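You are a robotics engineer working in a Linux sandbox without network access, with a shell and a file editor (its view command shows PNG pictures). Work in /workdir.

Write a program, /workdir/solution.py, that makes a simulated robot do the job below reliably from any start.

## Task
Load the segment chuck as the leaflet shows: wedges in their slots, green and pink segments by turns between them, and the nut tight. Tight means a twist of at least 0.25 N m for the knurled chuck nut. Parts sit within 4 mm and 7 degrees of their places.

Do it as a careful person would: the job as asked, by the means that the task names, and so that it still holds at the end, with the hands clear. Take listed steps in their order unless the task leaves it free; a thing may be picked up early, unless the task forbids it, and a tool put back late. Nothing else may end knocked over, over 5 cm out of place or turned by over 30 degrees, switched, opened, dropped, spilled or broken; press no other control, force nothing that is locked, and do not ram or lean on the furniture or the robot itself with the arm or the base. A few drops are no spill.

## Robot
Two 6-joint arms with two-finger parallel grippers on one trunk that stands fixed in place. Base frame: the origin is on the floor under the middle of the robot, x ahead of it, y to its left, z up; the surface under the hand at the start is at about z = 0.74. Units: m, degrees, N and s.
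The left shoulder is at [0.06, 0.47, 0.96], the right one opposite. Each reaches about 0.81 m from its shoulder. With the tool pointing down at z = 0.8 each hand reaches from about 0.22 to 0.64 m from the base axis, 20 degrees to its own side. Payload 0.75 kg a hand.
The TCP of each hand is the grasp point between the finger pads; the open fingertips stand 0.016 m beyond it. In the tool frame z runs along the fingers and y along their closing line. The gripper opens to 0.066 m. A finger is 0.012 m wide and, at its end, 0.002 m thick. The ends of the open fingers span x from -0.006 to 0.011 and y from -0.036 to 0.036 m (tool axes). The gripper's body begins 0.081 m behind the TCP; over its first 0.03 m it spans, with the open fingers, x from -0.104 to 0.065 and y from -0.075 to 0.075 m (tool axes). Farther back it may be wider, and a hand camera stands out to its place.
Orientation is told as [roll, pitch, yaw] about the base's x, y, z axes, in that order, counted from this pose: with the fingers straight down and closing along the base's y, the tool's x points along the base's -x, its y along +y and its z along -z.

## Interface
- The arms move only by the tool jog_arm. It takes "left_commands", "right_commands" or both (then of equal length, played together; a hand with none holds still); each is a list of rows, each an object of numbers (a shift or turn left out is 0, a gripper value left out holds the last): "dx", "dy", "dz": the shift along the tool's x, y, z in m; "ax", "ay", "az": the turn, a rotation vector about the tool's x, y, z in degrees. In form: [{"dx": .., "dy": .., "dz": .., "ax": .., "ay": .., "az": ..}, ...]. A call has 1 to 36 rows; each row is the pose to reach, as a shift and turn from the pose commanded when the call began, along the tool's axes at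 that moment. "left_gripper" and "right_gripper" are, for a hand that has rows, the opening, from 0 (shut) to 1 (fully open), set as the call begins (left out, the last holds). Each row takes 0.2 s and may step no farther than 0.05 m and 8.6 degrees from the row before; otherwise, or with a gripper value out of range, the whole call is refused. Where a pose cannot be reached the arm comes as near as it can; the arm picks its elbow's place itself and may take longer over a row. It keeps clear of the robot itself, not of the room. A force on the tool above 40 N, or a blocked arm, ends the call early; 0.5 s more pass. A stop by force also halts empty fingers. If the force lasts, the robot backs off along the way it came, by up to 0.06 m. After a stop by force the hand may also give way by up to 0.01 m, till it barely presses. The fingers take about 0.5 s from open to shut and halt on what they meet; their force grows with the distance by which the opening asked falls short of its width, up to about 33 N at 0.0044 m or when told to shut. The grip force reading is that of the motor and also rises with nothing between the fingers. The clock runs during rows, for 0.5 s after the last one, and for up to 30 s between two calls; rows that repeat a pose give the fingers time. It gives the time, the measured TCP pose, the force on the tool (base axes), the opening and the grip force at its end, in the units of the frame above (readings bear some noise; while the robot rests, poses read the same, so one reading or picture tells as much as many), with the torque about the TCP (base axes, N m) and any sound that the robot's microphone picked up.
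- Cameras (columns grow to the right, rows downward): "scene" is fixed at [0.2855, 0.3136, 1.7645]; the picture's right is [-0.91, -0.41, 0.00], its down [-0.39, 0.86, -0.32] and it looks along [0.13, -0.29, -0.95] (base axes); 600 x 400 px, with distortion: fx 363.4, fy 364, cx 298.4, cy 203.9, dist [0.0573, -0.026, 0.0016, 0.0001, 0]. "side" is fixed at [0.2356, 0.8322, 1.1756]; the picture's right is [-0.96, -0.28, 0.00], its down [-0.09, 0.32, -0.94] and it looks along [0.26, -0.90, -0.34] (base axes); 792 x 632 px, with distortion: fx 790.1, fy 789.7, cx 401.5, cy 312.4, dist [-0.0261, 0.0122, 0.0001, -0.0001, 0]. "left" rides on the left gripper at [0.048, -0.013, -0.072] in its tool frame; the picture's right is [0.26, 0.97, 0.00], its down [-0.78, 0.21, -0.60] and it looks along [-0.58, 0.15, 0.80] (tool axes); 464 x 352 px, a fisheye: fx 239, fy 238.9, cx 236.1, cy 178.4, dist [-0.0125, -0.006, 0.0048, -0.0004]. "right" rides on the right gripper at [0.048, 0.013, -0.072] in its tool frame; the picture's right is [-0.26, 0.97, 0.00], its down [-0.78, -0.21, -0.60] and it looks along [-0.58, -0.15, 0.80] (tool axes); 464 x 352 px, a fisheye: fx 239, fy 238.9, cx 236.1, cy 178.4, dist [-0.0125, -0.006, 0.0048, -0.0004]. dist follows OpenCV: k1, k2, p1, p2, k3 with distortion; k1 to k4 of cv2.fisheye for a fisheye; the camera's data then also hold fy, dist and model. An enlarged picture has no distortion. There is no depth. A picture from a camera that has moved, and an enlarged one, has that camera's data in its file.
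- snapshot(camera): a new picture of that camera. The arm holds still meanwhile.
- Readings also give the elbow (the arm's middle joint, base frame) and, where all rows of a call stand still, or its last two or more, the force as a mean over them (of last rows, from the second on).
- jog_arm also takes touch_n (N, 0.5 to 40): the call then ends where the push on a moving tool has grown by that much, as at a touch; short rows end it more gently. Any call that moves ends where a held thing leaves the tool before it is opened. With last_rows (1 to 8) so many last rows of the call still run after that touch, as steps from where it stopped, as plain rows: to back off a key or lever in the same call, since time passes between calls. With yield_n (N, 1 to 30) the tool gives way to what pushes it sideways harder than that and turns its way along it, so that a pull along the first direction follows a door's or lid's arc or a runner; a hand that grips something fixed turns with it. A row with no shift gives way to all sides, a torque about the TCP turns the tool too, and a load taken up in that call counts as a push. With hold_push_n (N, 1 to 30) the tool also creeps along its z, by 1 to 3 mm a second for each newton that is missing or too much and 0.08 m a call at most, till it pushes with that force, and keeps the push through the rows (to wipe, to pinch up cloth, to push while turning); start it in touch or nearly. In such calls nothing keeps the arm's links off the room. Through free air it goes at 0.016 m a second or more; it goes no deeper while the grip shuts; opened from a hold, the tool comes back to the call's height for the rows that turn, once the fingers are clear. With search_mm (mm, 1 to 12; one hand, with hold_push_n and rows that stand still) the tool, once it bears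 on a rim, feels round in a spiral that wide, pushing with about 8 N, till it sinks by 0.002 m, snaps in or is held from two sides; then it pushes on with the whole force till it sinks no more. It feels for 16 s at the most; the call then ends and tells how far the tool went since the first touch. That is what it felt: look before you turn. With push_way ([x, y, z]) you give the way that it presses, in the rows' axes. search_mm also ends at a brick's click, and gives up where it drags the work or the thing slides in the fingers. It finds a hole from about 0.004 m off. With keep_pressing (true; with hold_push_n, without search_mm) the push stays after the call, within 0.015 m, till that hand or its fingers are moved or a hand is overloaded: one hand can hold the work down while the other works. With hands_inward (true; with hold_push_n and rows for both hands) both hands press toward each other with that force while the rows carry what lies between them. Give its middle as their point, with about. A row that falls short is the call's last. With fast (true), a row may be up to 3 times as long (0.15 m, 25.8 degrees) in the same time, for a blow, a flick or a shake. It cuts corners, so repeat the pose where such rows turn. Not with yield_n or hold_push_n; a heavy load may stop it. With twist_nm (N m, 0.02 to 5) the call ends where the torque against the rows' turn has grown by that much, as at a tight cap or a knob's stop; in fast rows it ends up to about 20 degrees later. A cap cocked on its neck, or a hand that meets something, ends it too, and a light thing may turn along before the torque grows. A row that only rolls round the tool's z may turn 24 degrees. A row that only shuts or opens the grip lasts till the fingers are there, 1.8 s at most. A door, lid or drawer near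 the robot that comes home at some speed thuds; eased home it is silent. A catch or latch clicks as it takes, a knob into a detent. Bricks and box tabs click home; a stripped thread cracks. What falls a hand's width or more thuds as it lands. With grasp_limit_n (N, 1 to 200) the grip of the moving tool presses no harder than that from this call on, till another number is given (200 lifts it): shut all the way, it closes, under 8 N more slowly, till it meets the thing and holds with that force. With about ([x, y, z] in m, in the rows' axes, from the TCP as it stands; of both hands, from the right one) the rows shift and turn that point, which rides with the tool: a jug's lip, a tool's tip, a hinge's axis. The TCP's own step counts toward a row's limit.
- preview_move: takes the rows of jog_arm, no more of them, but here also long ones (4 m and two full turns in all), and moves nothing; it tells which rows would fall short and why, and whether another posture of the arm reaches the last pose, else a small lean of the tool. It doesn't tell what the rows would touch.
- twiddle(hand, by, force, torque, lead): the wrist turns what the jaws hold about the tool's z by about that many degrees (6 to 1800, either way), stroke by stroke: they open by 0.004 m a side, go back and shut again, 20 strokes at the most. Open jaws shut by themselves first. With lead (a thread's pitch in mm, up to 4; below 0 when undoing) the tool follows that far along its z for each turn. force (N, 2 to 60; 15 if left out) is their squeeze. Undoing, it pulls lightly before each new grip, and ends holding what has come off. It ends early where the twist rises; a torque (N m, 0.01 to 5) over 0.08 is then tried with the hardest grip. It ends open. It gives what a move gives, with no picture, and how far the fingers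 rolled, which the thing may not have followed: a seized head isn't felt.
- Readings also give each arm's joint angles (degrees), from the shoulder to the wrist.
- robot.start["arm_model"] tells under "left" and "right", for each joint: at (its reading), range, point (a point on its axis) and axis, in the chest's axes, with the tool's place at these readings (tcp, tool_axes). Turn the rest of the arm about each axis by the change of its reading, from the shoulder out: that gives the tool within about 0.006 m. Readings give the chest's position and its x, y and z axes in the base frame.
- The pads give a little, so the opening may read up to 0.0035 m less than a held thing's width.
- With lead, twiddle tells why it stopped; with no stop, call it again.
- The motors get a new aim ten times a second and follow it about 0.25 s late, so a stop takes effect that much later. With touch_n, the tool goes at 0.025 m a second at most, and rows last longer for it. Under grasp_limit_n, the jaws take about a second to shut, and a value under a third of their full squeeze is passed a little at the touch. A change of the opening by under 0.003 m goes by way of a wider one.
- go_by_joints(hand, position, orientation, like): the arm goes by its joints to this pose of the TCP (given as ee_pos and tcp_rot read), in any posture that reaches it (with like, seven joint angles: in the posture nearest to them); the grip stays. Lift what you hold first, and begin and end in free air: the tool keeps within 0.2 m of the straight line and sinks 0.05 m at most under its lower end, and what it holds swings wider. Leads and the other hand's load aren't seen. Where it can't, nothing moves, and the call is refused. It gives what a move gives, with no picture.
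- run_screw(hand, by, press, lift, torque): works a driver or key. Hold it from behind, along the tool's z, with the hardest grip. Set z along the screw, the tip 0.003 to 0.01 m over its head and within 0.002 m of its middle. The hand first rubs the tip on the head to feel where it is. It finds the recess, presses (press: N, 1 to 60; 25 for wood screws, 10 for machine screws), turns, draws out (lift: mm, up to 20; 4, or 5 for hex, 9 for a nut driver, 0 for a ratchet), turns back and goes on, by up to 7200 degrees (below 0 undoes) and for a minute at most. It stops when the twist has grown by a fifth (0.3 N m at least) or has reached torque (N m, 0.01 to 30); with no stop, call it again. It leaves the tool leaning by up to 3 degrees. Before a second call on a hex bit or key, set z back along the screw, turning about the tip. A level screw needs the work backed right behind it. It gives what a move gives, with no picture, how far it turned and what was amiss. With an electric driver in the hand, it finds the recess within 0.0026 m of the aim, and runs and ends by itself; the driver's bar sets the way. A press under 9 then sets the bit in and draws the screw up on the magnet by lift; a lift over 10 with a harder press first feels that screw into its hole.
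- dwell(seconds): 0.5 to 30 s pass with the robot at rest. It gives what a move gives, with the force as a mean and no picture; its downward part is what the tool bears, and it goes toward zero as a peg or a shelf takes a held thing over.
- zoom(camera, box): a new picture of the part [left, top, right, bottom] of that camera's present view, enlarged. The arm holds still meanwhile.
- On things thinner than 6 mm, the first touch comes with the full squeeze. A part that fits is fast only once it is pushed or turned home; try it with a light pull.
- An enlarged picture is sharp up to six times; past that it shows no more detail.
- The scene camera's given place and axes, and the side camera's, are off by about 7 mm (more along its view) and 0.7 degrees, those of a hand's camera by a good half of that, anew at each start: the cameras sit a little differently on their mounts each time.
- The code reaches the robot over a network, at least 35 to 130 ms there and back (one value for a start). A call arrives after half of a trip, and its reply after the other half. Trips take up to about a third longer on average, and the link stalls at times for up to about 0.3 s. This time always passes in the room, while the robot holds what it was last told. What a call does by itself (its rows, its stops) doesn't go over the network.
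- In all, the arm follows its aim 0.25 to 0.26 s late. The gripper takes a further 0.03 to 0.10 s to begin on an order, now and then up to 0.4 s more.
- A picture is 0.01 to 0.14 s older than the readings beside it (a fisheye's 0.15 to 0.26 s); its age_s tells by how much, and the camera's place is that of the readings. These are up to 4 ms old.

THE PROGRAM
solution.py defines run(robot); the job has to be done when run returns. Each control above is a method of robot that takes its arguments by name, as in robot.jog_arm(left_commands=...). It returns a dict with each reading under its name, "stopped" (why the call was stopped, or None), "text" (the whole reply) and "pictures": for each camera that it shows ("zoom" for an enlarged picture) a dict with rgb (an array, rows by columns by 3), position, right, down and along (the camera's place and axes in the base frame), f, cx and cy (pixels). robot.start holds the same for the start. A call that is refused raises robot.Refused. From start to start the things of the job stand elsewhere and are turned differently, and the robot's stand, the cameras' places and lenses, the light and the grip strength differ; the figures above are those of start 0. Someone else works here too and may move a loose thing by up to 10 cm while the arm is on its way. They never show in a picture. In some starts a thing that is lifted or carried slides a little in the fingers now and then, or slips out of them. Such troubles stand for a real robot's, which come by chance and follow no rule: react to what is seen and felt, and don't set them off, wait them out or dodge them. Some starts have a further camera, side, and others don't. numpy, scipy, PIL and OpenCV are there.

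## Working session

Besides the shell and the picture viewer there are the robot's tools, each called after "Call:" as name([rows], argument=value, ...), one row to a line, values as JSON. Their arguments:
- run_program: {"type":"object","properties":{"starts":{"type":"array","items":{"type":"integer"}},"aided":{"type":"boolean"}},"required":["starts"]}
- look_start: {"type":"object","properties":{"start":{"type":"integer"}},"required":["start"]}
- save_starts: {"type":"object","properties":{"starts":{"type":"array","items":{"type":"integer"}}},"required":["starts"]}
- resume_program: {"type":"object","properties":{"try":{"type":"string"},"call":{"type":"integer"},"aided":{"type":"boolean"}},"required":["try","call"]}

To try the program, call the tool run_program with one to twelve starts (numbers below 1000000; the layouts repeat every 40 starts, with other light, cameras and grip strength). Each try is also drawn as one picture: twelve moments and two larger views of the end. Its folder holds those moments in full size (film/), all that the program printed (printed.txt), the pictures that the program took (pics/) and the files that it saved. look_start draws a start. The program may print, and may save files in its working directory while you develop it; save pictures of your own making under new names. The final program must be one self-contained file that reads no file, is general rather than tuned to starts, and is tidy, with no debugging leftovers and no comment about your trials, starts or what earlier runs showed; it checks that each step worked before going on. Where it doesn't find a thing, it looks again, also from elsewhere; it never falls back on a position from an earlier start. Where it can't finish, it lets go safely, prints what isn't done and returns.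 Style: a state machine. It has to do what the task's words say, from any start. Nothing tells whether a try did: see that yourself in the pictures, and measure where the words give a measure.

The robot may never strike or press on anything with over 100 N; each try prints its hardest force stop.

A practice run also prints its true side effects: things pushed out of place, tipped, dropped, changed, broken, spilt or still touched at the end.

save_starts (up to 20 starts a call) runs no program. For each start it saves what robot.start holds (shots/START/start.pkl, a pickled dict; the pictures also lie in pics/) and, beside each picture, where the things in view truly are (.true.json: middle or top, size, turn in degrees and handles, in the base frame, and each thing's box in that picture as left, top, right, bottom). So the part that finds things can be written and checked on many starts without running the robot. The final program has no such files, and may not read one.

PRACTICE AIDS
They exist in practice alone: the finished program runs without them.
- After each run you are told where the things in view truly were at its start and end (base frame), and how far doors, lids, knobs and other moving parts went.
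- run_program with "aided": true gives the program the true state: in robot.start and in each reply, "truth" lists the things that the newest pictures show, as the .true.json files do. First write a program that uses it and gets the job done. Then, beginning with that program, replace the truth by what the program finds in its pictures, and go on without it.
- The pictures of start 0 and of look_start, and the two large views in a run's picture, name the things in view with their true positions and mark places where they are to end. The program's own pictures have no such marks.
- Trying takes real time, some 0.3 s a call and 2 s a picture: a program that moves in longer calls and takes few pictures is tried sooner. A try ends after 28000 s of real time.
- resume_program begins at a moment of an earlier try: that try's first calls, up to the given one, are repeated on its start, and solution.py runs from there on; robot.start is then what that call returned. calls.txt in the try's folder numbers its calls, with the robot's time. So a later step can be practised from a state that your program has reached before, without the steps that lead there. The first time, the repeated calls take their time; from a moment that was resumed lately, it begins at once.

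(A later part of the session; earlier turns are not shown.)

```bash
cd /workdir && cat src/h_plan.py
```

```text
# ---------------------------------------------------------------- planning

PAD = np.array([0.003, 0.0, 0.013])     # the point of the tool that goes to a grip's contact point
SEGMENT_GRIPS = [(X, 0.026, [(0, 0, 66, 0), (0, 0, 56, 0.6), (0, 9, 66, 1), (0, -9, 66, 1), (0, 0, 42, 2)]),
                 (Y, 0.064, [(6, 0, 66, 9), (2, 0, 45, 9)])]
AROUND = [heading(np.array(angle * DEG)) for angle in range(0, 180, 15)]

# For each kind: closing axis, width along it, and contact points (mm) with what each costs.
GRIPS = {
    "wedge": [(Y, 0.022, [(3, 0, 18.5, 0), (3, 0, 22, 0.4), (-6, 0, 21, 1.5), (12, 0, 21, 1.5), (3, 0, 12, 0.3)]),
              (X, 0.051, [(0, 0, 14, 2), (0, 0, 20, 2.2), (0, 3.5, 15, 4), (0, -3.5, 15, 4)]),
              (UP, 0.030, [(5, 0, 15, 0), (16, 0, 15, 1.5), (-10, 0, 15, 1.5)])],
    "green": SEGMENT_GRIPS,
    "pink": SEGMENT_GRIPS,
    "plate": [(axis, 0.038, [(0, 0, 14, 0), (0, 0, 17, 0.3)]) for axis in AROUND],
    "collar": [(axis, 0.030, [(0, 0, 4.8, 0), (0, 0, 6.3, 0.5), (0, 0, 7.5, 1)]) for axis in AROUND],
    "nut": [(axis, 0.0424, [(0, 0, 9, 0)]) for axis in AROUND],
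    "chuck": [(axis, 0.008, [(*axis[:2] * radius, 26, 0) for radius in (96, -96)]) for axis in AROUND],
}
SKEWS = [(yaw, tilt) for yaw in (-24, -12, 0, 12, 24) for tilt in (-20, -10, 0, 10, 20) if yaw or tilt]
MOST_LEAN = 56 * DEG
RELAY_COST, LYING_COST = 9.0, 100.0
PUSH = 0.05                             # how far the fingers go to push a part into the open
UPRIGHT_REACH = 0.545                   # within this of its shoulder a hand can stand upright over the nut
MOST_LEVER = 0.44                       # a pull that passes farther from the shoulder bends the arm too much
NEAREST = 0.345                         # a hand that pulls the chuck nearer would meet the robot's stand

Grasps = namedtuple("Grasps", "tools widths costs contacts")
Pick = namedtuple("Pick", "cost arm part tool width place")


@lru_cache(None)
def all_grasps(kind):
    """Tool poses in the part's frame."""
    found = []
    pad = PAD * (0, 0, 1) if kind == "nut" else PAD
    for axis, width, contacts in GRIPS[kind]:
        for (*contact, cost), angle, flip in itertools.product(contacts, np.arange(0, 360, 8) * DEG, (1, -1)):
            z = rot(axis * angle) @ (X if axis is UP else -UP)
            R = np.c_[np.cross(axis * flip, z), axis * flip, z]
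            found.append((pose(np.array(contact) * MM - R @ pad, R), width, cost, np.array(contact) * MM))
    return Grasps(*map(np.array, zip(*found)))


def subset(grasps, keep):
    return Grasps(*(column[keep] for column in grasps))


def grasps_from_above(kind, T):
    """The grasps of a part at this pose that come from above and close about level."""
    grasps = all_grasps(kind)
    heights = T[2, :3] @ grasps.tools[:, :3, :3]
    return subset(grasps, (heights[:, 2] < -np.cos(MOST_LEAN)) & (abs(heights[:, 1]) < 0.6))


def skewed(grasps, T):
    """Grasps a little askew to the part's faces; they reach farther but only serve to fetch it nearer."""
    grasps = subset(grasps, (grasps.costs < 0.5) & (grasps.widths < 0.031))
    found = []
    for (tool, width, cost, contact), (yaw, tilt) in itertools.product(zip(*grasps), SKEWS):
        R = rot(T[2, :3] * yaw * DEG) @ rot(np.cross(T[2, :3], tool[:3, 1]) * tilt * DEG)
        found.append((pose(contact - R @ contact, R) @ tool, width + 0.012, 4 + (abs(yaw) + abs(tilt)) / 4, contact))
    return [Grasps(*map(np.array, zip(*found)))] if found else []


def squared(kind, hold):
    """A hold after the fingers have turned the part's faces square to them."""
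    if kind in ROUND:
        return hold
    closing = hold[:3, 1]
    axis = max((X, -X, Y, -Y, UP, -UP), key=lambda axis: axis @ closing)
    R = Rotation.align_vectors([axis], [closing])[0].as_matrix()
    return pose(apply(hold, PAD) - R @ hold[:3, :3] @ PAD, R @ hold[:3, :3])


def effort(arm, tools):
    """The cost of these tool poses for the arm, obstacles aside."""
    lean = np.arccos(np.clip(-tools[..., 2, 2], -1, 1))
    return arm.strain(tools) + np.where(lean < MOST_LEAN + 8 * DEG, (lean / (28 * DEG)) ** 2, np.inf)


def opening(width):
    return np.minimum(width + 0.018, OPEN)


def with_crowding(costs, tools, gaps, obstacles, own=None):
    """The costs, raised where the hand would come close to something."""
    costs = costs.copy()
    gaps = np.broadcast_to(gaps, costs.shape)
    for gap in np.unique(gaps):
        test = np.isfinite(costs) & (gaps == gap)
        if test.any():
            points = hand_points(gap)
            free, height = clearance(tools[test], points, obstacles, 0.02)
            fits = (free > 1.5 * MM) & (height > 1.2 * MM)
            if own is not None:
                fits &= clearance(tools[test], points, [own], 0.002)[0] > 0.5 * MM
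            costs[test] += np.where(fits, 3 * np.exp(-abs(free) / (4 * MM)), np.inf)
    return costs


def taking_costs(bench, arm, part, grasps):
    tools = part.T @ grasps.tools
    return with_crowding(grasps.costs + effort(arm, tools) + bench.shyness(tools), tools, opening(grasps.widths),
                         bench.obstacles(part), part)


def place_poses(bench, place):
    """The poses that a part may have at the place."""
    T = bench.place_pose(place)
    turns = np.arange(0, 360, 15) * DEG if place[0] in ROUND else [0]
    return np.array([T @ pose(R=rot(UP * turn)) for turn in turns])


def seating_costs(bench, arm, place, holds, widths):
    """For each hold (tool pose in the part's frame), the least cost of seating, and the part's pose for it."""
    poses = place_poses(bench, place)
    tools = poses[:, None] @ holds
    rise = PLACES[place].hover - PLACES[place].pose[2, 3]
    costs = effort(arm, tools) + arm.strain(shifted(tools, UP * rise))
    if place[0] == "nut":
        costs += np.where(tools[..., 2, 2] < -np.cos(4 * DEG), 1 + arm.solve(tools)[0][..., 5] / np.pi, np.inf) * 3
    best = costs.argmin(0), np.arange(len(holds))
    obstacles = [body for body in bench.obstacles() if place[0] not in ROUND or body.kind in ("green", "pink")]
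    return with_crowding(costs[best], tools[best], widths + 0.008, obstacles), poses[best[0]]


class Staging:
    """Poses for a part on free stretches of the table, and what it costs to bring it on from each.

    As a last resort it is laid down where there is room to stand it up.
    """

    def __init__(self, bench, arms, part):
        self.bench, self.part = bench, part
        spots = grid((0.21, 0.42, 0), 0.03) + (0.45, 0, TABLE_Z)
        room = bench.room(spots + UP * 0.01, part) - norm(part.shape.corners[:, :2]).max()
        spots, room = spots[room > 0.022], room[room > 0.022]
        far = np.min([norm((spots - arm.chain.shoulder)[:, :2]) for arm in arms], 0)
        awkward = (np.maximum(abs(far - 0.4) - 0.06, 0) / 0.05) ** 2
        yaws = [0] if part.kind in ROUND else np.arange(0, 360, 20) * DEG
        self.poses = np.array([flat_pose(x, y, yaw) for x, y, _ in spots for yaw in yaws])
        self.cramp = np.repeat(3 * np.exp(-room / 0.025), len(yaws))
        self.dead_ends = np.repeat(awkward if bench.lane else 40 + 100 * norm(spots - bench.chuck.T[:3, 3]), len(yaws))
        self.onward = []
        grasps = grasps_from_above(part.kind, pose())
        for arm in [] if bench.lane else arms:
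            costs = grasps.costs + np.min([seating_costs(bench, arm, place, grasps.tools, grasps.widths)[0]
                                           for place in bench.free_places(part.kind)], 0)
            best = np.argsort(costs)[:80]
            tools = self.poses[:, None] @ grasps.tools[best]
            self.onward.append((tools, opening(grasps.widths[best]), effort(arm, tools) + costs[best]))
        self.values = np.min([self.dead_ends] + [costs.min(1) for _, _, costs in self.onward], 0)
        self.unchecked = set(range(len(self.poses)))
        lies = [pose(UP * height - R @ part.shape.middle, R) for R, height in resting(part.kind) if R[2, 2] < 0.9]
        for i in np.argsort(awkward - 60 * np.minimum(room, 0.12))[:6] if lies else []:
            self.poses = np.r_[self.poses, shifted(np.array(lies), spots[i])]
            self.values = np.r_[self.values, np.full(len(lies), LYING_COST + awkward[i])]
            self.cramp = np.r_[self.cramp, np.full(len(lies), 10 * np.exp(-room[i] / 0.05))]

    def value(self, i):
        """The cost of going on from one pose, now with a view to what stands round it."""
        if i in self.unchecked:
            self.unchecked.remove(i)
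            self.values[i] = self.dead_ends[i]
            for tools, gaps, costs in self.onward:
                best = np.argsort(costs[i])[:16]
                crowded = with_crowding(costs[i, best], tools[i, best], gaps[best], self.bench.obstacles(self.part))
                self.values[i] = min(self.values[i], crowded.min())
        return self.values[i]

    def best(self, arm, hold, width, limit=np.inf):
        """The least cost, under a limit, of setting the part down in this hold and going on, and the pose for it."""
        tools = self.poses @ hold
        costs = self.cramp + effort(arm, tools) + self.bench.shyness(tools) + 3 * norm((self.poses - self.part.T)[:, :2, 3])
        found = np.inf, None
        for i in np.argsort(costs + self.values)[:200]:
            if costs[i] + self.values[i] < min(limit, found[0]):
                cost = with_crowding(costs[[i]], tools[[i]], width + 0.012, self.bench.obstacles(self.part))[0]
                if np.isfinite(cost) and cost + self.value(i) < found[0]:
                    found = cost + self.value(i), self.poses[i]
        return found


def cheapest(picks):
    return min((pick for pick in picks if pick and np.isfinite(pick.cost)), key=lambda pick: pick.cost, default=None)


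def direct_picks(bench, arms, parts, places):
    """The cheapest pick for each pair of a part and a place."""
    picks = {}
    upright = grasps_from_above(parts[0].kind, pose())
    for arm in arms:
        seating = [seating_costs(bench, arm, place, upright.tools, upright.widths)[0] for place in places]
        useful = np.isfinite(seating).any(0)
        if not useful.any():
            continue
        grasps = subset(upright, useful)
        for i, part in enumerate(parts):
            level = abs(grasps.tools[:, :3, 1] @ part.T[2, :3]) < 0.3
            taking = np.where(level, taking_costs(bench, arm, part, grasps), np.inf)
            for j, place in enumerate(places):
                costs = taking + seating[j][useful]
                best = costs.argmin()
                if costs[best] < (picks[i, j].cost if (i, j) in picks else np.inf):
                    picks[i, j] = Pick(costs[best], arm, part, grasps.tools[best], grasps.widths[best], place)
    return picks


def relay_pick(bench, arms, part):
    """The cheapest pick that brings the part to a better spot on the table."""
    staging = Staging(bench, arms, part)
    square = grasps_from_above(part.kind, part.T)
    best = Pick(np.inf, *[None] * 5)
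    for grasps in [square] + skewed(square, part.T):
        sideways = grasps.tools[:, 2, 2] > -np.cos(MOST_LEAN + 8 * DEG)
        for arm in arms if best.cost > 30 else []:
            taking = taking_costs(bench, arm, part, grasps) + RELAY_COST
            for i in np.argsort(taking + LYING_COST * sideways)[:24]:
                if taking[i] + LYING_COST * sideways[i] < best.cost:
                    hold, width = grasps.tools[i], grasps.widths[i]
                    onward = staging.best(arm, squared(part.kind, hold), width, best.cost - taking[i])[0]
                    best = cheapest([best, Pick(taking[i] + onward, arm, part, hold, width, None)]) or best
    return cheapest([best])


def stray_pick(bench, arms, part):
    """The same for a part that has fallen; one that is alike at both ends may be stood on either."""
    poses = [part.T]
    if part.kind not in ("plate", "nut"):
        poses.append(part.T @ pose(UP * HEIGHT[part.kind], rot(X * np.pi)))
    found = []
    for T in poses:
        part.T = T
        found.append((relay_pick(bench, arms, part), T))
    pick, part.T = min(found, key=lambda option: option[0].cost if option[0] else np.inf)
    return pick


def clearing_pick(bench, arms, kind):
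    """A pick that makes room round a part that cannot be got at."""
    for part in (part for part in bench.loose if part.kind == kind):
        bench.lane = [Body("chuck", flat_pose(*part.middle[:2]))]
        near = [other for other in bench.loose if other is not part and norm(other.middle - part.middle) < 0.13]
        pick = cheapest(relay_pick(bench, arms, other) for other in near)
        if pick:
            return pick
    return None


def push_pick(bench, arms, part):
    """The pose beside a part on the table, which no grasp fits, from which the fingers push it into the open."""
    outline = apply(part.T, part.shape.edges[:, :3])
    if outline[:, 2].min() > TABLE_Z + 0.008:
        return None
    axes = np.array([rot(UP * yaw * DEG) @ rot(Y * lean * DEG) * (-1, 1, -1)
                     for yaw in range(0, 360, 30) for lean in (0, -25, 25, -50, 50)])
    hands = (hand_points(opening(0)) - PAD) @ axes.transpose(0, 2, 1)
    heights = TABLE_Z + 0.006 - hands[..., 2].min(1)
    low = hands[..., 2] + heights[:, None] < outline[:, 2].max()
    picks = []
    for way in heading(np.arange(0, 360, 15) * DEG):
        rooms = [bench.room(outline + way * PUSH * share, part).min() for share in np.linspace(0, 1, 5)]
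        if min(rooms) < min(rooms[0] - 2 * MM, 5 * MM):
            continue
        back = ((part.middle - outline) @ way).max() + np.where(low, hands @ way, 0).max(1) + 0.005
        pads = part.middle * (1, 1, 0) - np.outer(back, way) + np.outer(heights, UP)
        tools = np.array([pose(pad - R @ PAD, R) for pad, R in zip(pads, axes)])
        for arm in arms:
            far = norm((part.middle + way * PUSH - arm.chain.shoulder)[:2])
            costs = 12 * np.exp(-rooms[-1] / 0.03) + 40 * abs(far - 0.4) + effort(arm, tools) + bench.shyness(tools)
            for later in (tools, shifted(tools, way * PUSH / 2), shifted(tools, way * PUSH)):
                costs = with_crowding(costs + arm.strain(later), later, opening(0), bench.obstacles(part))
            picks.append(Pick(costs.min(), arm, part, inverse(part.T) @ tools[costs.argmin()], 0.0, None))
    return cheapest(picks)


def plan_pick(bench, arms, kind):
    """The next pick: parts are matched to places so that few need to be set down on the way."""
    parts = [part for part in bench.loose if part.kind == kind and bench.stands_free(part)]
    if not parts:
        return None
    places = bench.free_places(kind)
    picks = direct_picks(bench, arms, parts, places)
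    costs = np.full((len(parts), len(places)), 2 * RELAY_COST)
    for pair, pick in picks.items():
        costs[pair] = min(pick.cost, costs[pair])
    choices = [slice(0, 6, 2), slice(1, 6, 2)] if kind == "green" and len(places) == 6 else [slice(None)]
    matches = [list(zip(rows, np.arange(len(places))[choice][columns]))
               for choice in choices for rows, columns in [linear_sum_assignment(costs[:, choice])]]
    pair = min(min(matches, key=lambda match: sum(costs[p] for p in match)), key=lambda p: costs[p])
    options = [picks.get(pair)]
    if costs[pair] >= 1.5 * RELAY_COST:
        options += list(picks.values()) + [relay_pick(bench, arms, part) for part in parts]
    return cheapest(options)


def drag_pick(bench, arms, spot, in_way):
    """The grasp of the rim, on its leading side, that serves both where the chuck stands and where it is to go."""
    chuck = bench.chuck
    way = spot - chuck.T[:3, 3]
    grasps = grasps_from_above("chuck", chuck.T)
    ahead = unit(grasps.contacts * (1, 1, 0)) @ (unit(way) @ chuck.T[:3, :3])
    grasps, ahead = subset(grasps, ahead > 0.9), ahead[ahead > 0.9]
    tools = chuck.T @ grasps.tools
    obstacles = [body for body in bench.obstacles(chuck) if body not in in_way]
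    picks = []
    for arm in arms:
        lever = abs(np.cross(chuck.T[:3, 3] - arm.chain.shoulder, unit(way))[2])
        costs = 40 * (1 - ahead) + bench.shyness(tools) + ((lever / 0.25) ** 2 if lever < MOST_LEVER else np.inf)
        costs = with_crowding(costs + effort(arm, tools), tools, opening(0.008), obstacles, chuck)
        for later in (shifted(tools, way / 2), shifted(tools, way)):
            costs = with_crowding(costs + arm.strain(later), later, opening(0.008), obstacles)
        picks.append(Pick(costs.min(), arm, chuck, grasps.tools[costs.argmin()], 0.008, None))
    return cheapest(picks)


def plan_drag(bench, arms):
    """Where to slide the empty chuck so that both arms reach into it, the pick for it, and the parts in the way."""
    here = bench.chuck.T[:3, 3]
    spots = here + grid((0.32, 0.24, 0), 0.01)
    spots = spots[spots[:, 0] > min(max(bench.edge + CHUCK_RADIUS - 0.022, NEAREST), here[0] - MM)]
    far = np.array([norm((spots - arm.chain.shoulder)[:, :2]) for arm in arms])
    costs = (np.maximum(far - 0.53, 0) ** 2).sum(0) / 0.05 ** 2 + 3 * norm(spots - here)
    costs += (np.maximum(bench.edge + CHUCK_RADIUS - spots[:, 0], 0) / 0.018) ** 2
    for nut in (part for part in bench.loose if part.kind == "nut"):
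        nearer = np.argmin([norm(nut.middle - arm.chain.shoulder) for arm in arms])
        costs += (np.maximum(far[nearer] - UPRIGHT_REACH, 0) / 0.015) ** 2
    lanes = here + (spots - here) * np.linspace(0.08, 1, 12)[:, None, None]
    gaps = np.array([norm(lanes[..., None, :2] - apply(part.T, part.shape.corners)[::2, :2]).min(-1)
                     for part in bench.loose]) - CHUCK_RADIUS
    blocked = gaps.min(1) < 0.014
    costs += np.where(blocked, 2.5, 3 * np.exp(-abs(gaps[:, -1]) / 0.012)).sum(0)
    costs += np.where(bench.leaflet.distance(spots + UP * 0.005) > CHUCK_RADIUS + 0.02, 0, np.inf)
    ways, lengths = unit(spots - here), norm(spots - here)
    while np.isfinite(costs.min()) and lengths[costs.argmin()] > 0.025:
        best = costs.argmin()
        in_way = [part for part, stands in zip(bench.loose, blocked[:, best]) if stands]
        pick = drag_pick(bench, arms, spots[best], in_way)
        if pick:
            return spots[best], pick, in_way
        costs[(ways @ ways[best] > np.cos(3 * DEG)) & (lengths > lengths[best] - 0.02)] = np.inf
    return None, None, []


def route(arm, bench, goal):
    """Poses that lead up and across to over the goal. An empty hand passes over all things, a part goes low."""
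    start = arm.tool
    points = hand_points(arm.gap)
    if arm.load:
        points = np.r_[points, apply(arm.load.T, arm.load.shape.edges[::3, :3])]
    lowest = TABLE_Z + (0.02 if arm.load else 0.118)
    floors = [T[2, 3] + max(0, lowest - apply(T, points)[:, 2].min()) for T in (start, goal)]
    found = []
    for rise in np.arange(0, 0.2, 0.015):
        ends = [shifted(T, UP * (max(floor, min(floors) + rise) - T[2, 3])) for T, floor in zip((start, goal), floors)]
        across = np.array([arm.true_pose(q) for q in arm.line(*ends, 0.02)])
        free, low = clearance(across, points, bench.obstacles(), 0.02)
        found.append((min(free.min(), low.min()), ends))
        if found[-1][0] > 0.014:
            break
    above, over = max(found, key=lambda option: option[0])[1]
    return [above, over] if above[2, 3] > start[2, 3] + MM else [over]
```

```bash
cd /workdir && cat src/i_find.py
```

```text
# ---------------------------------------------------------------- finding things by colour and outline

# For each colour: its hue, how narrowly that is taken, and the least strength that counts.
HUES = {"brass": (-80 * DEG, 1.4, 0.07), "green": (-152 * DEG, 1.2, 0.08), "red": (20 * DEG, 0.9, 0.04),
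        "table": (145 * DEG, 1.4, 0.0)}
COLOUR = {"wedge": "brass", "green": "green", "pink": "red", "plate": "red",
          "chuck": "grey", "collar": "grey", "nut": "grey"}
FOUND = 0.62                            # the share of its edges that a new find must show
CLEAR = 0.72                            # the same for a seated part to be beyond doubt
SLIDING = (10 * MM, 10 * MM, 0.5 * MM), (0.5 * DEG, 0.5 * DEG, 10 * DEG)
TUMBLING = 12 * MM, 12 * DEG

Find = namedtuple("Find", "merit support body")


def top_view(robot):
    """The table from straight above, a millimetre a pixel, put together from enlarged scene pictures."""
    height, width = robot.start["pictures"]["scene"]["rgb"].shape[:2]
    rows, columns = np.mgrid[:880, :1360]
    points = np.dstack([1.0 - rows * MM, 0.68 - columns * MM, np.full(rows.shape, TABLE_Z)])
    colours, weights = 0.0, 1e-6
    for corner in itertools.product((0, 0.325, 0.65), repeat=2):
        box = np.r_[corner, np.add(corner, 0.35)] * (width, height, width, height)
        view = View(robot.zoom(camera="scene", box=[round(side) for side in box.tolist()])["pictures"]["zoom"])
        pixels = view.project(apply(inverse(view.told), points))
        weight = np.clip(np.minimum(pixels, view.size - 1 - pixels).min(-1), 0, 30)[..., None]
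        colours, weights = colours + sample(view.rgb, pixels, cv2.INTER_CUBIC) * weight, weights + weight
    eye = view.told[:3, 3]
    return View({"rgb": (colours / weights).astype(np.uint8), "f": (eye[2] - TABLE_Z) / MM, "cx": (0.68 - eye[1]) / MM,
                 "cy": (1.0 - eye[0]) / MM, "position": eye, "right": -Y, "down": -X, "along": -UP})


def local_mean(image, mask):
    sums = [cv2.blur(np.float32(values), (401, 401)) for values in (image * mask, mask)]
    return (sums[0] + 0.05 * sums[0].mean() / (sums[1].mean() + 1e-6)) / (sums[1] + 0.05)


def tumbled(kind):
    """Like resting, for a part that has fallen into the chuck, where it may lean any way."""
    if kind in ROUND:
        downs = [rot(Y * tilt) @ -UP for tilt in np.arange(0, 91, 18) * DEG]
    else:
        downs = [heading(np.array(k * 2.4)) * np.sqrt(1 - z * z) - UP * z for k, z in enumerate(np.linspace(1, 0, 40))]
    return [(R, 0.03 + 0.6 * SHAPES[kind].radius) for down in downs for R in turns_with(down, kind)]


class Sight:
    """One picture, whose pixels vote by their colour for each kind of thing until a found thing covers them."""

    def __init__(self, view, camera):
        self.view, self.camera = view, camera
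        rgb = cv2.GaussianBlur(view.rgb.astype(np.float32), (0, 0), 1.0)
        red, green, blue = np.log(rgb + 6).transpose(2, 0, 1)
        glare = np.clip(rgb.max(-1) / 40 - 5, 0, 1)
        depths = {}
        for colour, (hue, narrowness, least) in HUES.items():
            along = (red - green + 1j * (blue - green)) * np.complex64(np.exp(-1j * hue))
            depths[colour] = (along.real - narrowness * abs(along.imag)) * (1 + glare) - least
        cloth = depths.pop("table")
        plain = cloth > 0.6 * np.percentile(cloth, 85)
        light = green - local_mean(green, plain)
        things = np.clip(3 - 5 * cloth / np.maximum(local_mean(cloth, plain), 0.05) + 5 * np.maximum(light - 0.15, 0), -1, 1)
        bare = cv2.morphologyEx(np.uint8((things < 0) & (light > -0.7)), cv2.MORPH_OPEN, np.ones((9, 9)))
        patches = cv2.connectedComponents(bare)[1]
        areas = np.bincount(patches.ravel()) * (np.arange(patches.max() + 1) > 0)
        self.table = (areas > 0.2 * areas.max())[patches]
        self.ground = self.hull([np.argwhere(self.table)[:, ::-1]])
        self.basin = np.zeros_like(self.ground)
        colours = {colour: np.clip(depth / 0.04, -1, 1) for colour, depth in depths.items()}
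        coloured = np.max(list(colours.values()), 0)
        least = np.maximum(np.where(coloured > 0, -0.2, -1), glare * (things > 0) - 1).astype(np.float32)
        self.votes = {colour: np.maximum(votes, least) for colour, votes in colours.items()}
        self.votes["grey"] = np.minimum(things, -np.minimum(coloured, 0.2)) * self.ground
        self.votes["any"] = things * self.ground
        pixels = np.dstack(np.meshgrid(*map(np.arange, view.size)))
        self.silence(~(view.shows(pixels, -1) & view.rgb.any(-1)), self.votes)
        for rider in view.riders:
            self.cover(rider.at(camera @ rider.T))

    def hull(self, point_sets, size=None):
        mask = np.zeros((self.view.size if size is None else size)[::-1], np.float32)
        for points in filter(len, point_sets):
            cv2.fillConvexPoly(mask, cv2.convexHull(points.round().astype(np.int32)), 1)
        return mask

    def pixels(self, points):
        return self.view.project(apply(inverse(self.camera), points))

    def outlines(self, body):
        pieces = [solid[2] for solid in body.shape.solids] + body.shape.rim
        return [self.pixels(apply(body.T, corners)) for corners in pieces]

    def silence(self, mask, colours):
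        for colour in colours:
            self.votes[colour][mask] = 0

    def cover(self, body, margin=3, spare=()):
        """Silences a found body's colour within its outline, though not where the spared bodies lie on it."""
        mask = cv2.dilate(self.hull(self.outlines(body)), np.ones((2 * margin + 1,) * 2))
        spared = cv2.erode(self.hull([piece for other in spare for piece in self.outlines(other)]), np.ones((7, 7)))
        self.silence(mask > spared, [COLOUR[body.kind]] if body.kind in COLOUR else self.votes)
        self.votes["grey"] = np.minimum(self.votes["grey"], 1 - mask / 2)   # a glaring face passes for grey

    def cover_known(self, bench):
        for body in bench.obstacles():
            self.cover(body, 10 if body is bench.leaflet else 3, bench.seated.values() if body is bench.chuck else ())
        self.basin = cv2.dilate(self.hull(self.outlines(bench.chuck) if bench.chuck else []), np.ones((41, 41)))
        self.ground = np.maximum(self.ground, self.basin)

    def tally(self, body):
        """The sum of the votes within a body's outline, and the number of them."""
        votes = self.votes[COLOUR[body.kind]][self.hull(self.outlines(body)) > 0]
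        return votes.sum(), np.count_nonzero(votes)

    def moved_to(self, body, pixel, height):
        return body.at(shifted(body.T, self.view.on_plane(self.camera, pixel, height) - body.middle))

    def slide(self, colour, body, reach):
        """The most votes that a body's outline gathers within so many of its sizes, and the body slid there."""
        outlines = self.outlines(body)
        low, high = np.concatenate(outlines).min(0), np.concatenate(outlines).max(0)
        scale = (high - low).max() / 64
        size, border = np.ceil((high - low) / scale).astype(int) + 1, round(64 * reach)
        window = cv2.warpAffine(self.votes[colour], np.c_[np.eye(2) * scale, low - border * scale],
                                (size + 2 * border).tolist(), flags=cv2.INTER_LINEAR | cv2.WARP_INVERSE_MAP)
        stencil = self.hull([(outline - low) / scale for outline in outlines], size)
        _, most, _, place = cv2.minMaxLoc(cv2.matchTemplate(window, stencil, cv2.TM_CCORR))
        pixel = self.pixels(body.middle) + np.subtract(place, border) * scale
        return most * scale ** 2, self.moved_to(body, pixel, body.middle[2])

    def seeds(self, colour, radius):
        """Pixels in the thick of what is left of a colour, the best first."""
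        size = radius * self.view.focus[0] / (self.camera[2, 3] - TABLE_Z)
        rest = self.ground.copy()
        while True:
            field = np.maximum(self.votes[colour], 0)
            for _ in range(2):
                field = cv2.blur(field, (round(2 * size),) * 2)
            _, most, _, seed = cv2.minMaxLoc(field * rest)
            if most < 0.3:
                return
            cv2.circle(rest, seed, round(2.5 * size), 0, -1)
            yield np.array(seed, float)

    def near_edge(self):
        """The x of the table's near edge, in a top view."""
        widths = self.table.sum(1)
        pixel = np.array([0, np.flatnonzero(widths >= 0.3 * widths.max()).max()])
        return self.view.on_plane(self.camera, pixel, TABLE_Z)[0]

    def find_leaflet(self):
        bodies = [Body("leaflet", flat_pose(0.7, 0, yaw)) for yaw in np.arange(-45, 46, 3) * DEG]
        for reach in (0.8, 0.15, 0.08):
            counts, bodies = zip(*(self.slide("any", body, reach) for body in bodies))
        return bodies[np.argmax(counts)]

    def find_chuck(self, bench):
        """Looks for the chuck with the parts that it holds; tells whether it shows."""
        load = [part.at(inverse(bench.chuck.T) @ part.T) for part in bench.seated.values()]
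        chuck = Body("chuck", flat_pose(0, 0, yaw_of(bench.chuck.T) if bench.chuck else 0))
        turns = np.arange(-180, 180, 6) * DEG if load else np.arange(-30, 30, 6) * DEG
        for seed in itertools.islice(self.seeds("any", 0.06), 3):
            chuck = self.moved_to(chuck, seed, chuck.middle[2])
            for reach in (0.4, 0.1):
                chuck = self.slide("any", chuck, reach)[1]
            poses = [chuck.T @ pose(R=rot(UP * turn)) for turn in turns]
            if load:
                agreement = [np.mean([self.votes_on_top(part.at(T @ part.T)) for part in load]) for T in poses]
                poses = [poses[np.argmax(agreement - 0.05 * abs(turns))]]
            support, T = max((self.fit_chuck(T, load) for T in poses), key=lambda found: found[0])
            if support > SEEN:
                bench.move_chuck(T)
                return True
        return False

    def votes_on_top(self, part, others=()):
        top = part.shape.corners[part.shape.corners[:, 2] > HEIGHT[part.kind] - MM]
        points = apply(part.T, 0.7 * top + 0.3 * top.mean(0))
        votes = sample(self.votes[COLOUR[part.kind]], self.pixels(points)[None])[0]
        return (votes * unhidden(points, self.camera[:3, 3], others, part)).mean()

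    def fit_chuck(self, T, load):
        back = inverse(self.camera)
        bodies = [Body("chuck", T)] + [part.at(T @ part.T) for part in load]
        room = spread((6 * MM, 6 * MM, 0), (0, 0, 5 * DEG), apply(back, T[:3, 3]), back[:3, :3])
        fit = fit_edges(self.view, self.camera, room, bodies, [FIXED] * len(bodies), reaches=WIDE_IN)
        return total(fit) / max(fit.counts.sum(), 60), self.camera @ inverse(fit.camera) @ T

    def seats(self, bench):
        """For each place in view, the share of its part's edges that is found."""
        parts = list(bench.seated.values())
        fit = fit_edges(self.view, self.camera, FIXED, parts, [SEATED_SPREAD] * len(parts),
                        [bench.chuck, *bench.loose], CLOSE_IN)
        return {place: support * (self.votes_on_top(part, parts + bench.loose) > -0.5)
                for place, part, support, count in zip(bench.seated, parts, fit.support, fit.counts) if count >= 25}

    def guesses(self, kind, seed, lies):
        """The few unlike poses at which a part's outline best covers the colour round a seed."""
        slid = [self.slide(COLOUR[kind], self.moved_to(Body(kind, pose(R=R)), seed, TABLE_Z + height), 0.45)
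                for R, height in lies]
        bodies = []
        for _, body in sorted(slid, key=lambda found: -found[0]):
            if len(bodies) < 4 + len(lies) // 80 and all(norm(difference(body.T, other.T)[3:]) > 25 * DEG
                                                         for other in bodies):
                bodies.append(self.slide(COLOUR[kind], body, 0.1)[1])
        return bodies


def try_guess(sights, bench, body, freedom):
    """Fits a guess to the first picture and holds it against the others; it must also rest on something."""
    gathered, edges, supports = 0.0, 0, []
    for i, sight in enumerate(sights):
        room = spread(*freedom, body.shape.middle, body.T[:3, :3].T) / (8 if i else 1)
        fit = fit_edges(sight.view, sight.camera, FIXED, [body], [room], bench.bodies(),
                        STEP_DOWN if i else (9, 9) + WIDE_IN)
        votes, count = sight.tally(fit.bodies[0])
        if fit.counts[0] >= 15:
            body = fit.bodies[0]
            gathered, edges = gathered + votes, edges + fit.counts[0]
            supports.append(fit.support[0] if votes > 0.3 * count else 0)
    points = apply(body.T, np.r_[body.shape.corners, body.shape.edges[:, :3]])
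    gap = min([points[:, 2].min() - TABLE_Z] + [other.distance(points).min() for other in bench.bodies()])
    support = np.mean(supports) if edges >= 40 and min(supports) > SEEN and abs(gap) < 7 * MM else 0
    return Find(gathered * support ** 3, support, body)


def find_parts(sights, bench):
    """Adds the missing parts that these pictures show to the bench; gives the points that want a closer look.

    One picture will do for a part that stands on the table; any other is taken only from two.
    """
    for sight in sights:
        sight.cover_known(bench)
    hints = []
    for kind, first in itertools.product(("plate", "green", "pink", "wedge", "green", "nut", "collar"), sights):
        order = sorted(sights, key=lambda sight: sight is not first)
        for seed in itertools.islice(first.seeds(COLOUR[kind], 0.35 * SHAPES[kind].radius), 6 + bench.missing()[kind]):
            if not bench.missing()[kind]:
                break
            trials = [(first.guesses(kind, seed, resting(kind)), SLIDING, 1.15)]
            if len(sights) > 1 and first.basin[int(seed[1]), int(seed[0])]:
                placed = sorted((Body(kind, bench.place_pose(place)) for place in bench.free_places(kind)),
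                                key=lambda body: norm(first.pixels(body.middle) - seed))
                trials += [(placed[:1], SLIDING, 1.2),
                           (first.guesses(kind, seed, resting(kind, LEVELS.get(kind, FLOOR))), SLIDING, 1.15),
                           (first.guesses(kind, seed, tumbled(kind)), TUMBLING, 1.0)]
            find = max(((try_guess(order, bench, body, freedom), favour) for bodies, freedom, favour in trials
                        for body in bodies), key=lambda pair: pair[0].merit * pair[1])[0]
            if find.support > FOUND and (len(sights) > 1 or bench.stands_free(find.body)):
                bench.add(find.body)
                for sight in sights:
                    sight.cover(find.body)
            else:
                hints.append((kind, first.view.on_plane(first.camera, seed, TABLE_Z + 0.03)))
    points = []
    for kind, point in hints:
        if bench.missing()[kind] and all(norm(point - other) > 0.07 for other in points):
            points.append(point)
    return points


def review_seats(shots, bench):
    """Looks anew for each seated part that shows poorly in all these pictures, for it may have been knocked."""
    seats = [Sight(*shot).seats(bench) for shot in shots]
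    for place, part in list(bench.seated.items()):
        supports = [seen[place] for seen in seats if place in seen]
        if supports and max(supports) < (CLEAR if len(supports) > 1 else SEEN) and not bench.missing():
            del bench.seated[place]
            find_parts([Sight(*shot) for shot in shots], bench)
            if bench.missing() and max(supports) > SEEN:
                bench.seated[place] = part
```

```bash
cd /workdir && cat dev/tr.py; ls runs | grep ^026; for s in 244 267 273 275 277 271; do echo "## $s"; grep -n -E "^== (take|seat|set_down|recover)|Trouble|home False" runs/026_start$s/out.txt | grep -B2 -A1 -E "set_down|Trouble" | grep -B2 -A1 -E "== seat" | cut -c1-170 | head -12; done
```

```text
from tdoubt import *
run='/workdir/runs/'+sys.argv[1]
for n in sys.argv[2:]:
    d,r=pickle.load(open(f'{run}/looks/{int(n):03d}.pkl','rb'));T=things(r);c=[t for t in T if t['name']=='chuck body'][0];C=flat_pose(*c['centre'][:2],c['yaw']*DEG)
    ch=[b for b in d['bodies'] if b[0]=='chuck'][0][1];L=d['cam']@inverse(d['mount'])@d['load'][1];m=apply(inverse(ch)@L,SHAPES[d['load'][0]].middle)
    t=max((t for t in T if KIND[t['name']]==d['load'][0] and norm(np.subtract(t['centre'],c['centre'])[:2])<.11),key=lambda t:t['centre'][2]);p=apply(inverse(C),t['centre'])
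    print(n,f'est r{norm(m[:2])/MM:.1f} a{np.arctan2(m[1],m[0])/DEG%60:.1f} z{m[2]/MM:.1f} tilt {np.arccos(L[2,2])/DEG:.1f} yaw {wrap(yaw_of(inverse(ch)@L),np.pi/3)/DEG:.1f} | true r{norm(p[:2])/MM:.1f} a{np.arctan2(p[1],p[0])/DEG%60:.1f} z{p[2]/MM:.1f} tilt {t["tilt"]} yaw {wrap((t["yaw"]-c["yaw"])*DEG,np.pi/3)/DEG:.0f} foot {t["foot_top_z"]}')
026_start244
026_start245
026_start255
026_start259
026_start265
026_start267
026_start271
026_start272
026_start273
026_start275
026_start277
026_start278
## 244
--
162:== take t=278.0 c172 ('right', 'wedge', array([ 0.54, -0.21]), ('slot', 0), 'lean', 16, 'w', np.float64(0.022), 'cost', np.float64(4.0))
171:== seat t=292.1 c181 
220:== set_down t=343.3 c229 
242:== take t=379.6 c252 ('right', 'wedge', array([ 0.33, -0.3 ]), ('slot', 1), 'lean', 16, 'w', np.float64(0.022), 'cost', np.float64(3.7))
--
477:== seat t=692.9 c467 
508:== take t=725.3 c494 ('left', 'pink', array([0.34, 0.17]), None, 'lean', 1, 'w', np.float64(0.026), 'cost', np.float64(14.6))
## 267
70:== seat t=122.1 c76 
88:== take t=145.6 c91 ('right', 'wedge', array([ 0.58, -0.37]), ('slot', 3), 'lean', 8, 'w', np.float64(0.022), 'cost', np.float64(3.2))
--
--
213:== take t=309.0 c209 ('right', 'wedge', array([ 0.62, -0.21]), ('slot', 1), 'lean', 24, 'w', np.float64(0.022), 'cost', np.float64(4.9))
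221:== seat t=321.8 c217 
271:== set_down t=374.2 c266 
--
--
553:== take t=768.4 c528 ('right', 'collar', array([ 0.6 , -0.08]), ('collar', 0), 'lean', 24, 'w', np.float64(0.03), 'cost', np.float64(5.6))
564:== seat t=795.0 c540 
602:== set_down t=839.3 c577 
## 273
--
201:== take t=283.9 c192 ('right', 'wedge', array([ 0.53, -0.17]), ('slot', 1), 'lean', 24, 'w', np.float64(0.022), 'cost', np.float64(5.5))
211:== seat t=304.6 c203 
259:== set_down t=357.0 c250 
--
--
450:== take t=641.5 c426 ('left', 'pink', array([0.46, 0.3 ]), ('pocket', 5), 'lean', 24, 'w', np.float64(0.064), 'cost', np.float64(16.3))
461:== seat t=658.6 c437 
463:== set_down t=660.8 c438 
## 275
164:== take t=245.6 c155 ('right', 'wedge', array([ 0.51, -0.18]), ('slot', 1), 'lean', 16, 'w', np.float64(0.022), 'cost', np.float64(3.9))
174:== seat t=264.8 c166 
196:== set_down t=294.2 c187 
## 277
158:== take t=235.3 c153 ('right', 'wedge', array([ 0.51, -0.23]), ('slot', 1), 'lean', 24, 'w', np.float64(0.022), 'cost', np.float64(4.7))
166:== seat t=248.2 c161 
168:Trouble: the right arm stopped in row 11 (right hand): the held thing left the tool; the commanded pose is now the measured one.
--
--
353:== take t=525.8 c333 ('left', 'green', array([0.57, 0.22]), ('pocket', 4), 'lean', 32, 'w', np.float64(0.064), 'cost', np.float64(14.5))
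364:== seat t=541.1 c344 
367:Trouble: the chuck does not show as it should.
--
--
474:== take t=692.8 c443 ('left', 'pink', array([0.46, 0.12]), ('pocket', 5), 'lean', 32, 'w', np.float64(0.026), 'cost', np.float64(5.7))
483:== seat t=709.6 c453 
## 271
42:== recover t=76.0 c48 
--
260:== seat t=391.9 c252 
277:== take t=411.7 c265 ('left', 'green', array([0.63, 0.22]), None, 'lean', 13, 'w', np.float64(0.038), 'cost', np.float64(35.0))
287:== set_down t=426.4 c275 
298:== take t=439.8 c283 ('left', 'green', array([0.6 , 0.42]), ('pocket', 5), 'lean', 40, 'w', np.float64(0.064), 'cost', np.float64(15.9))
308:== seat t=455.4 c293 
311:Trouble: the chuck does not show as it should.
--
314:== set_down t=464.9 c297 
336:== take t=492.8 c319 ('right', 'green', array([ 0.57, -0.  ]), ('pocket', 5), 'lean', 32, 'w', np.float64(0.026), 'cost', np.float64(9.7))
343:== seat t=503.0 c326 
```

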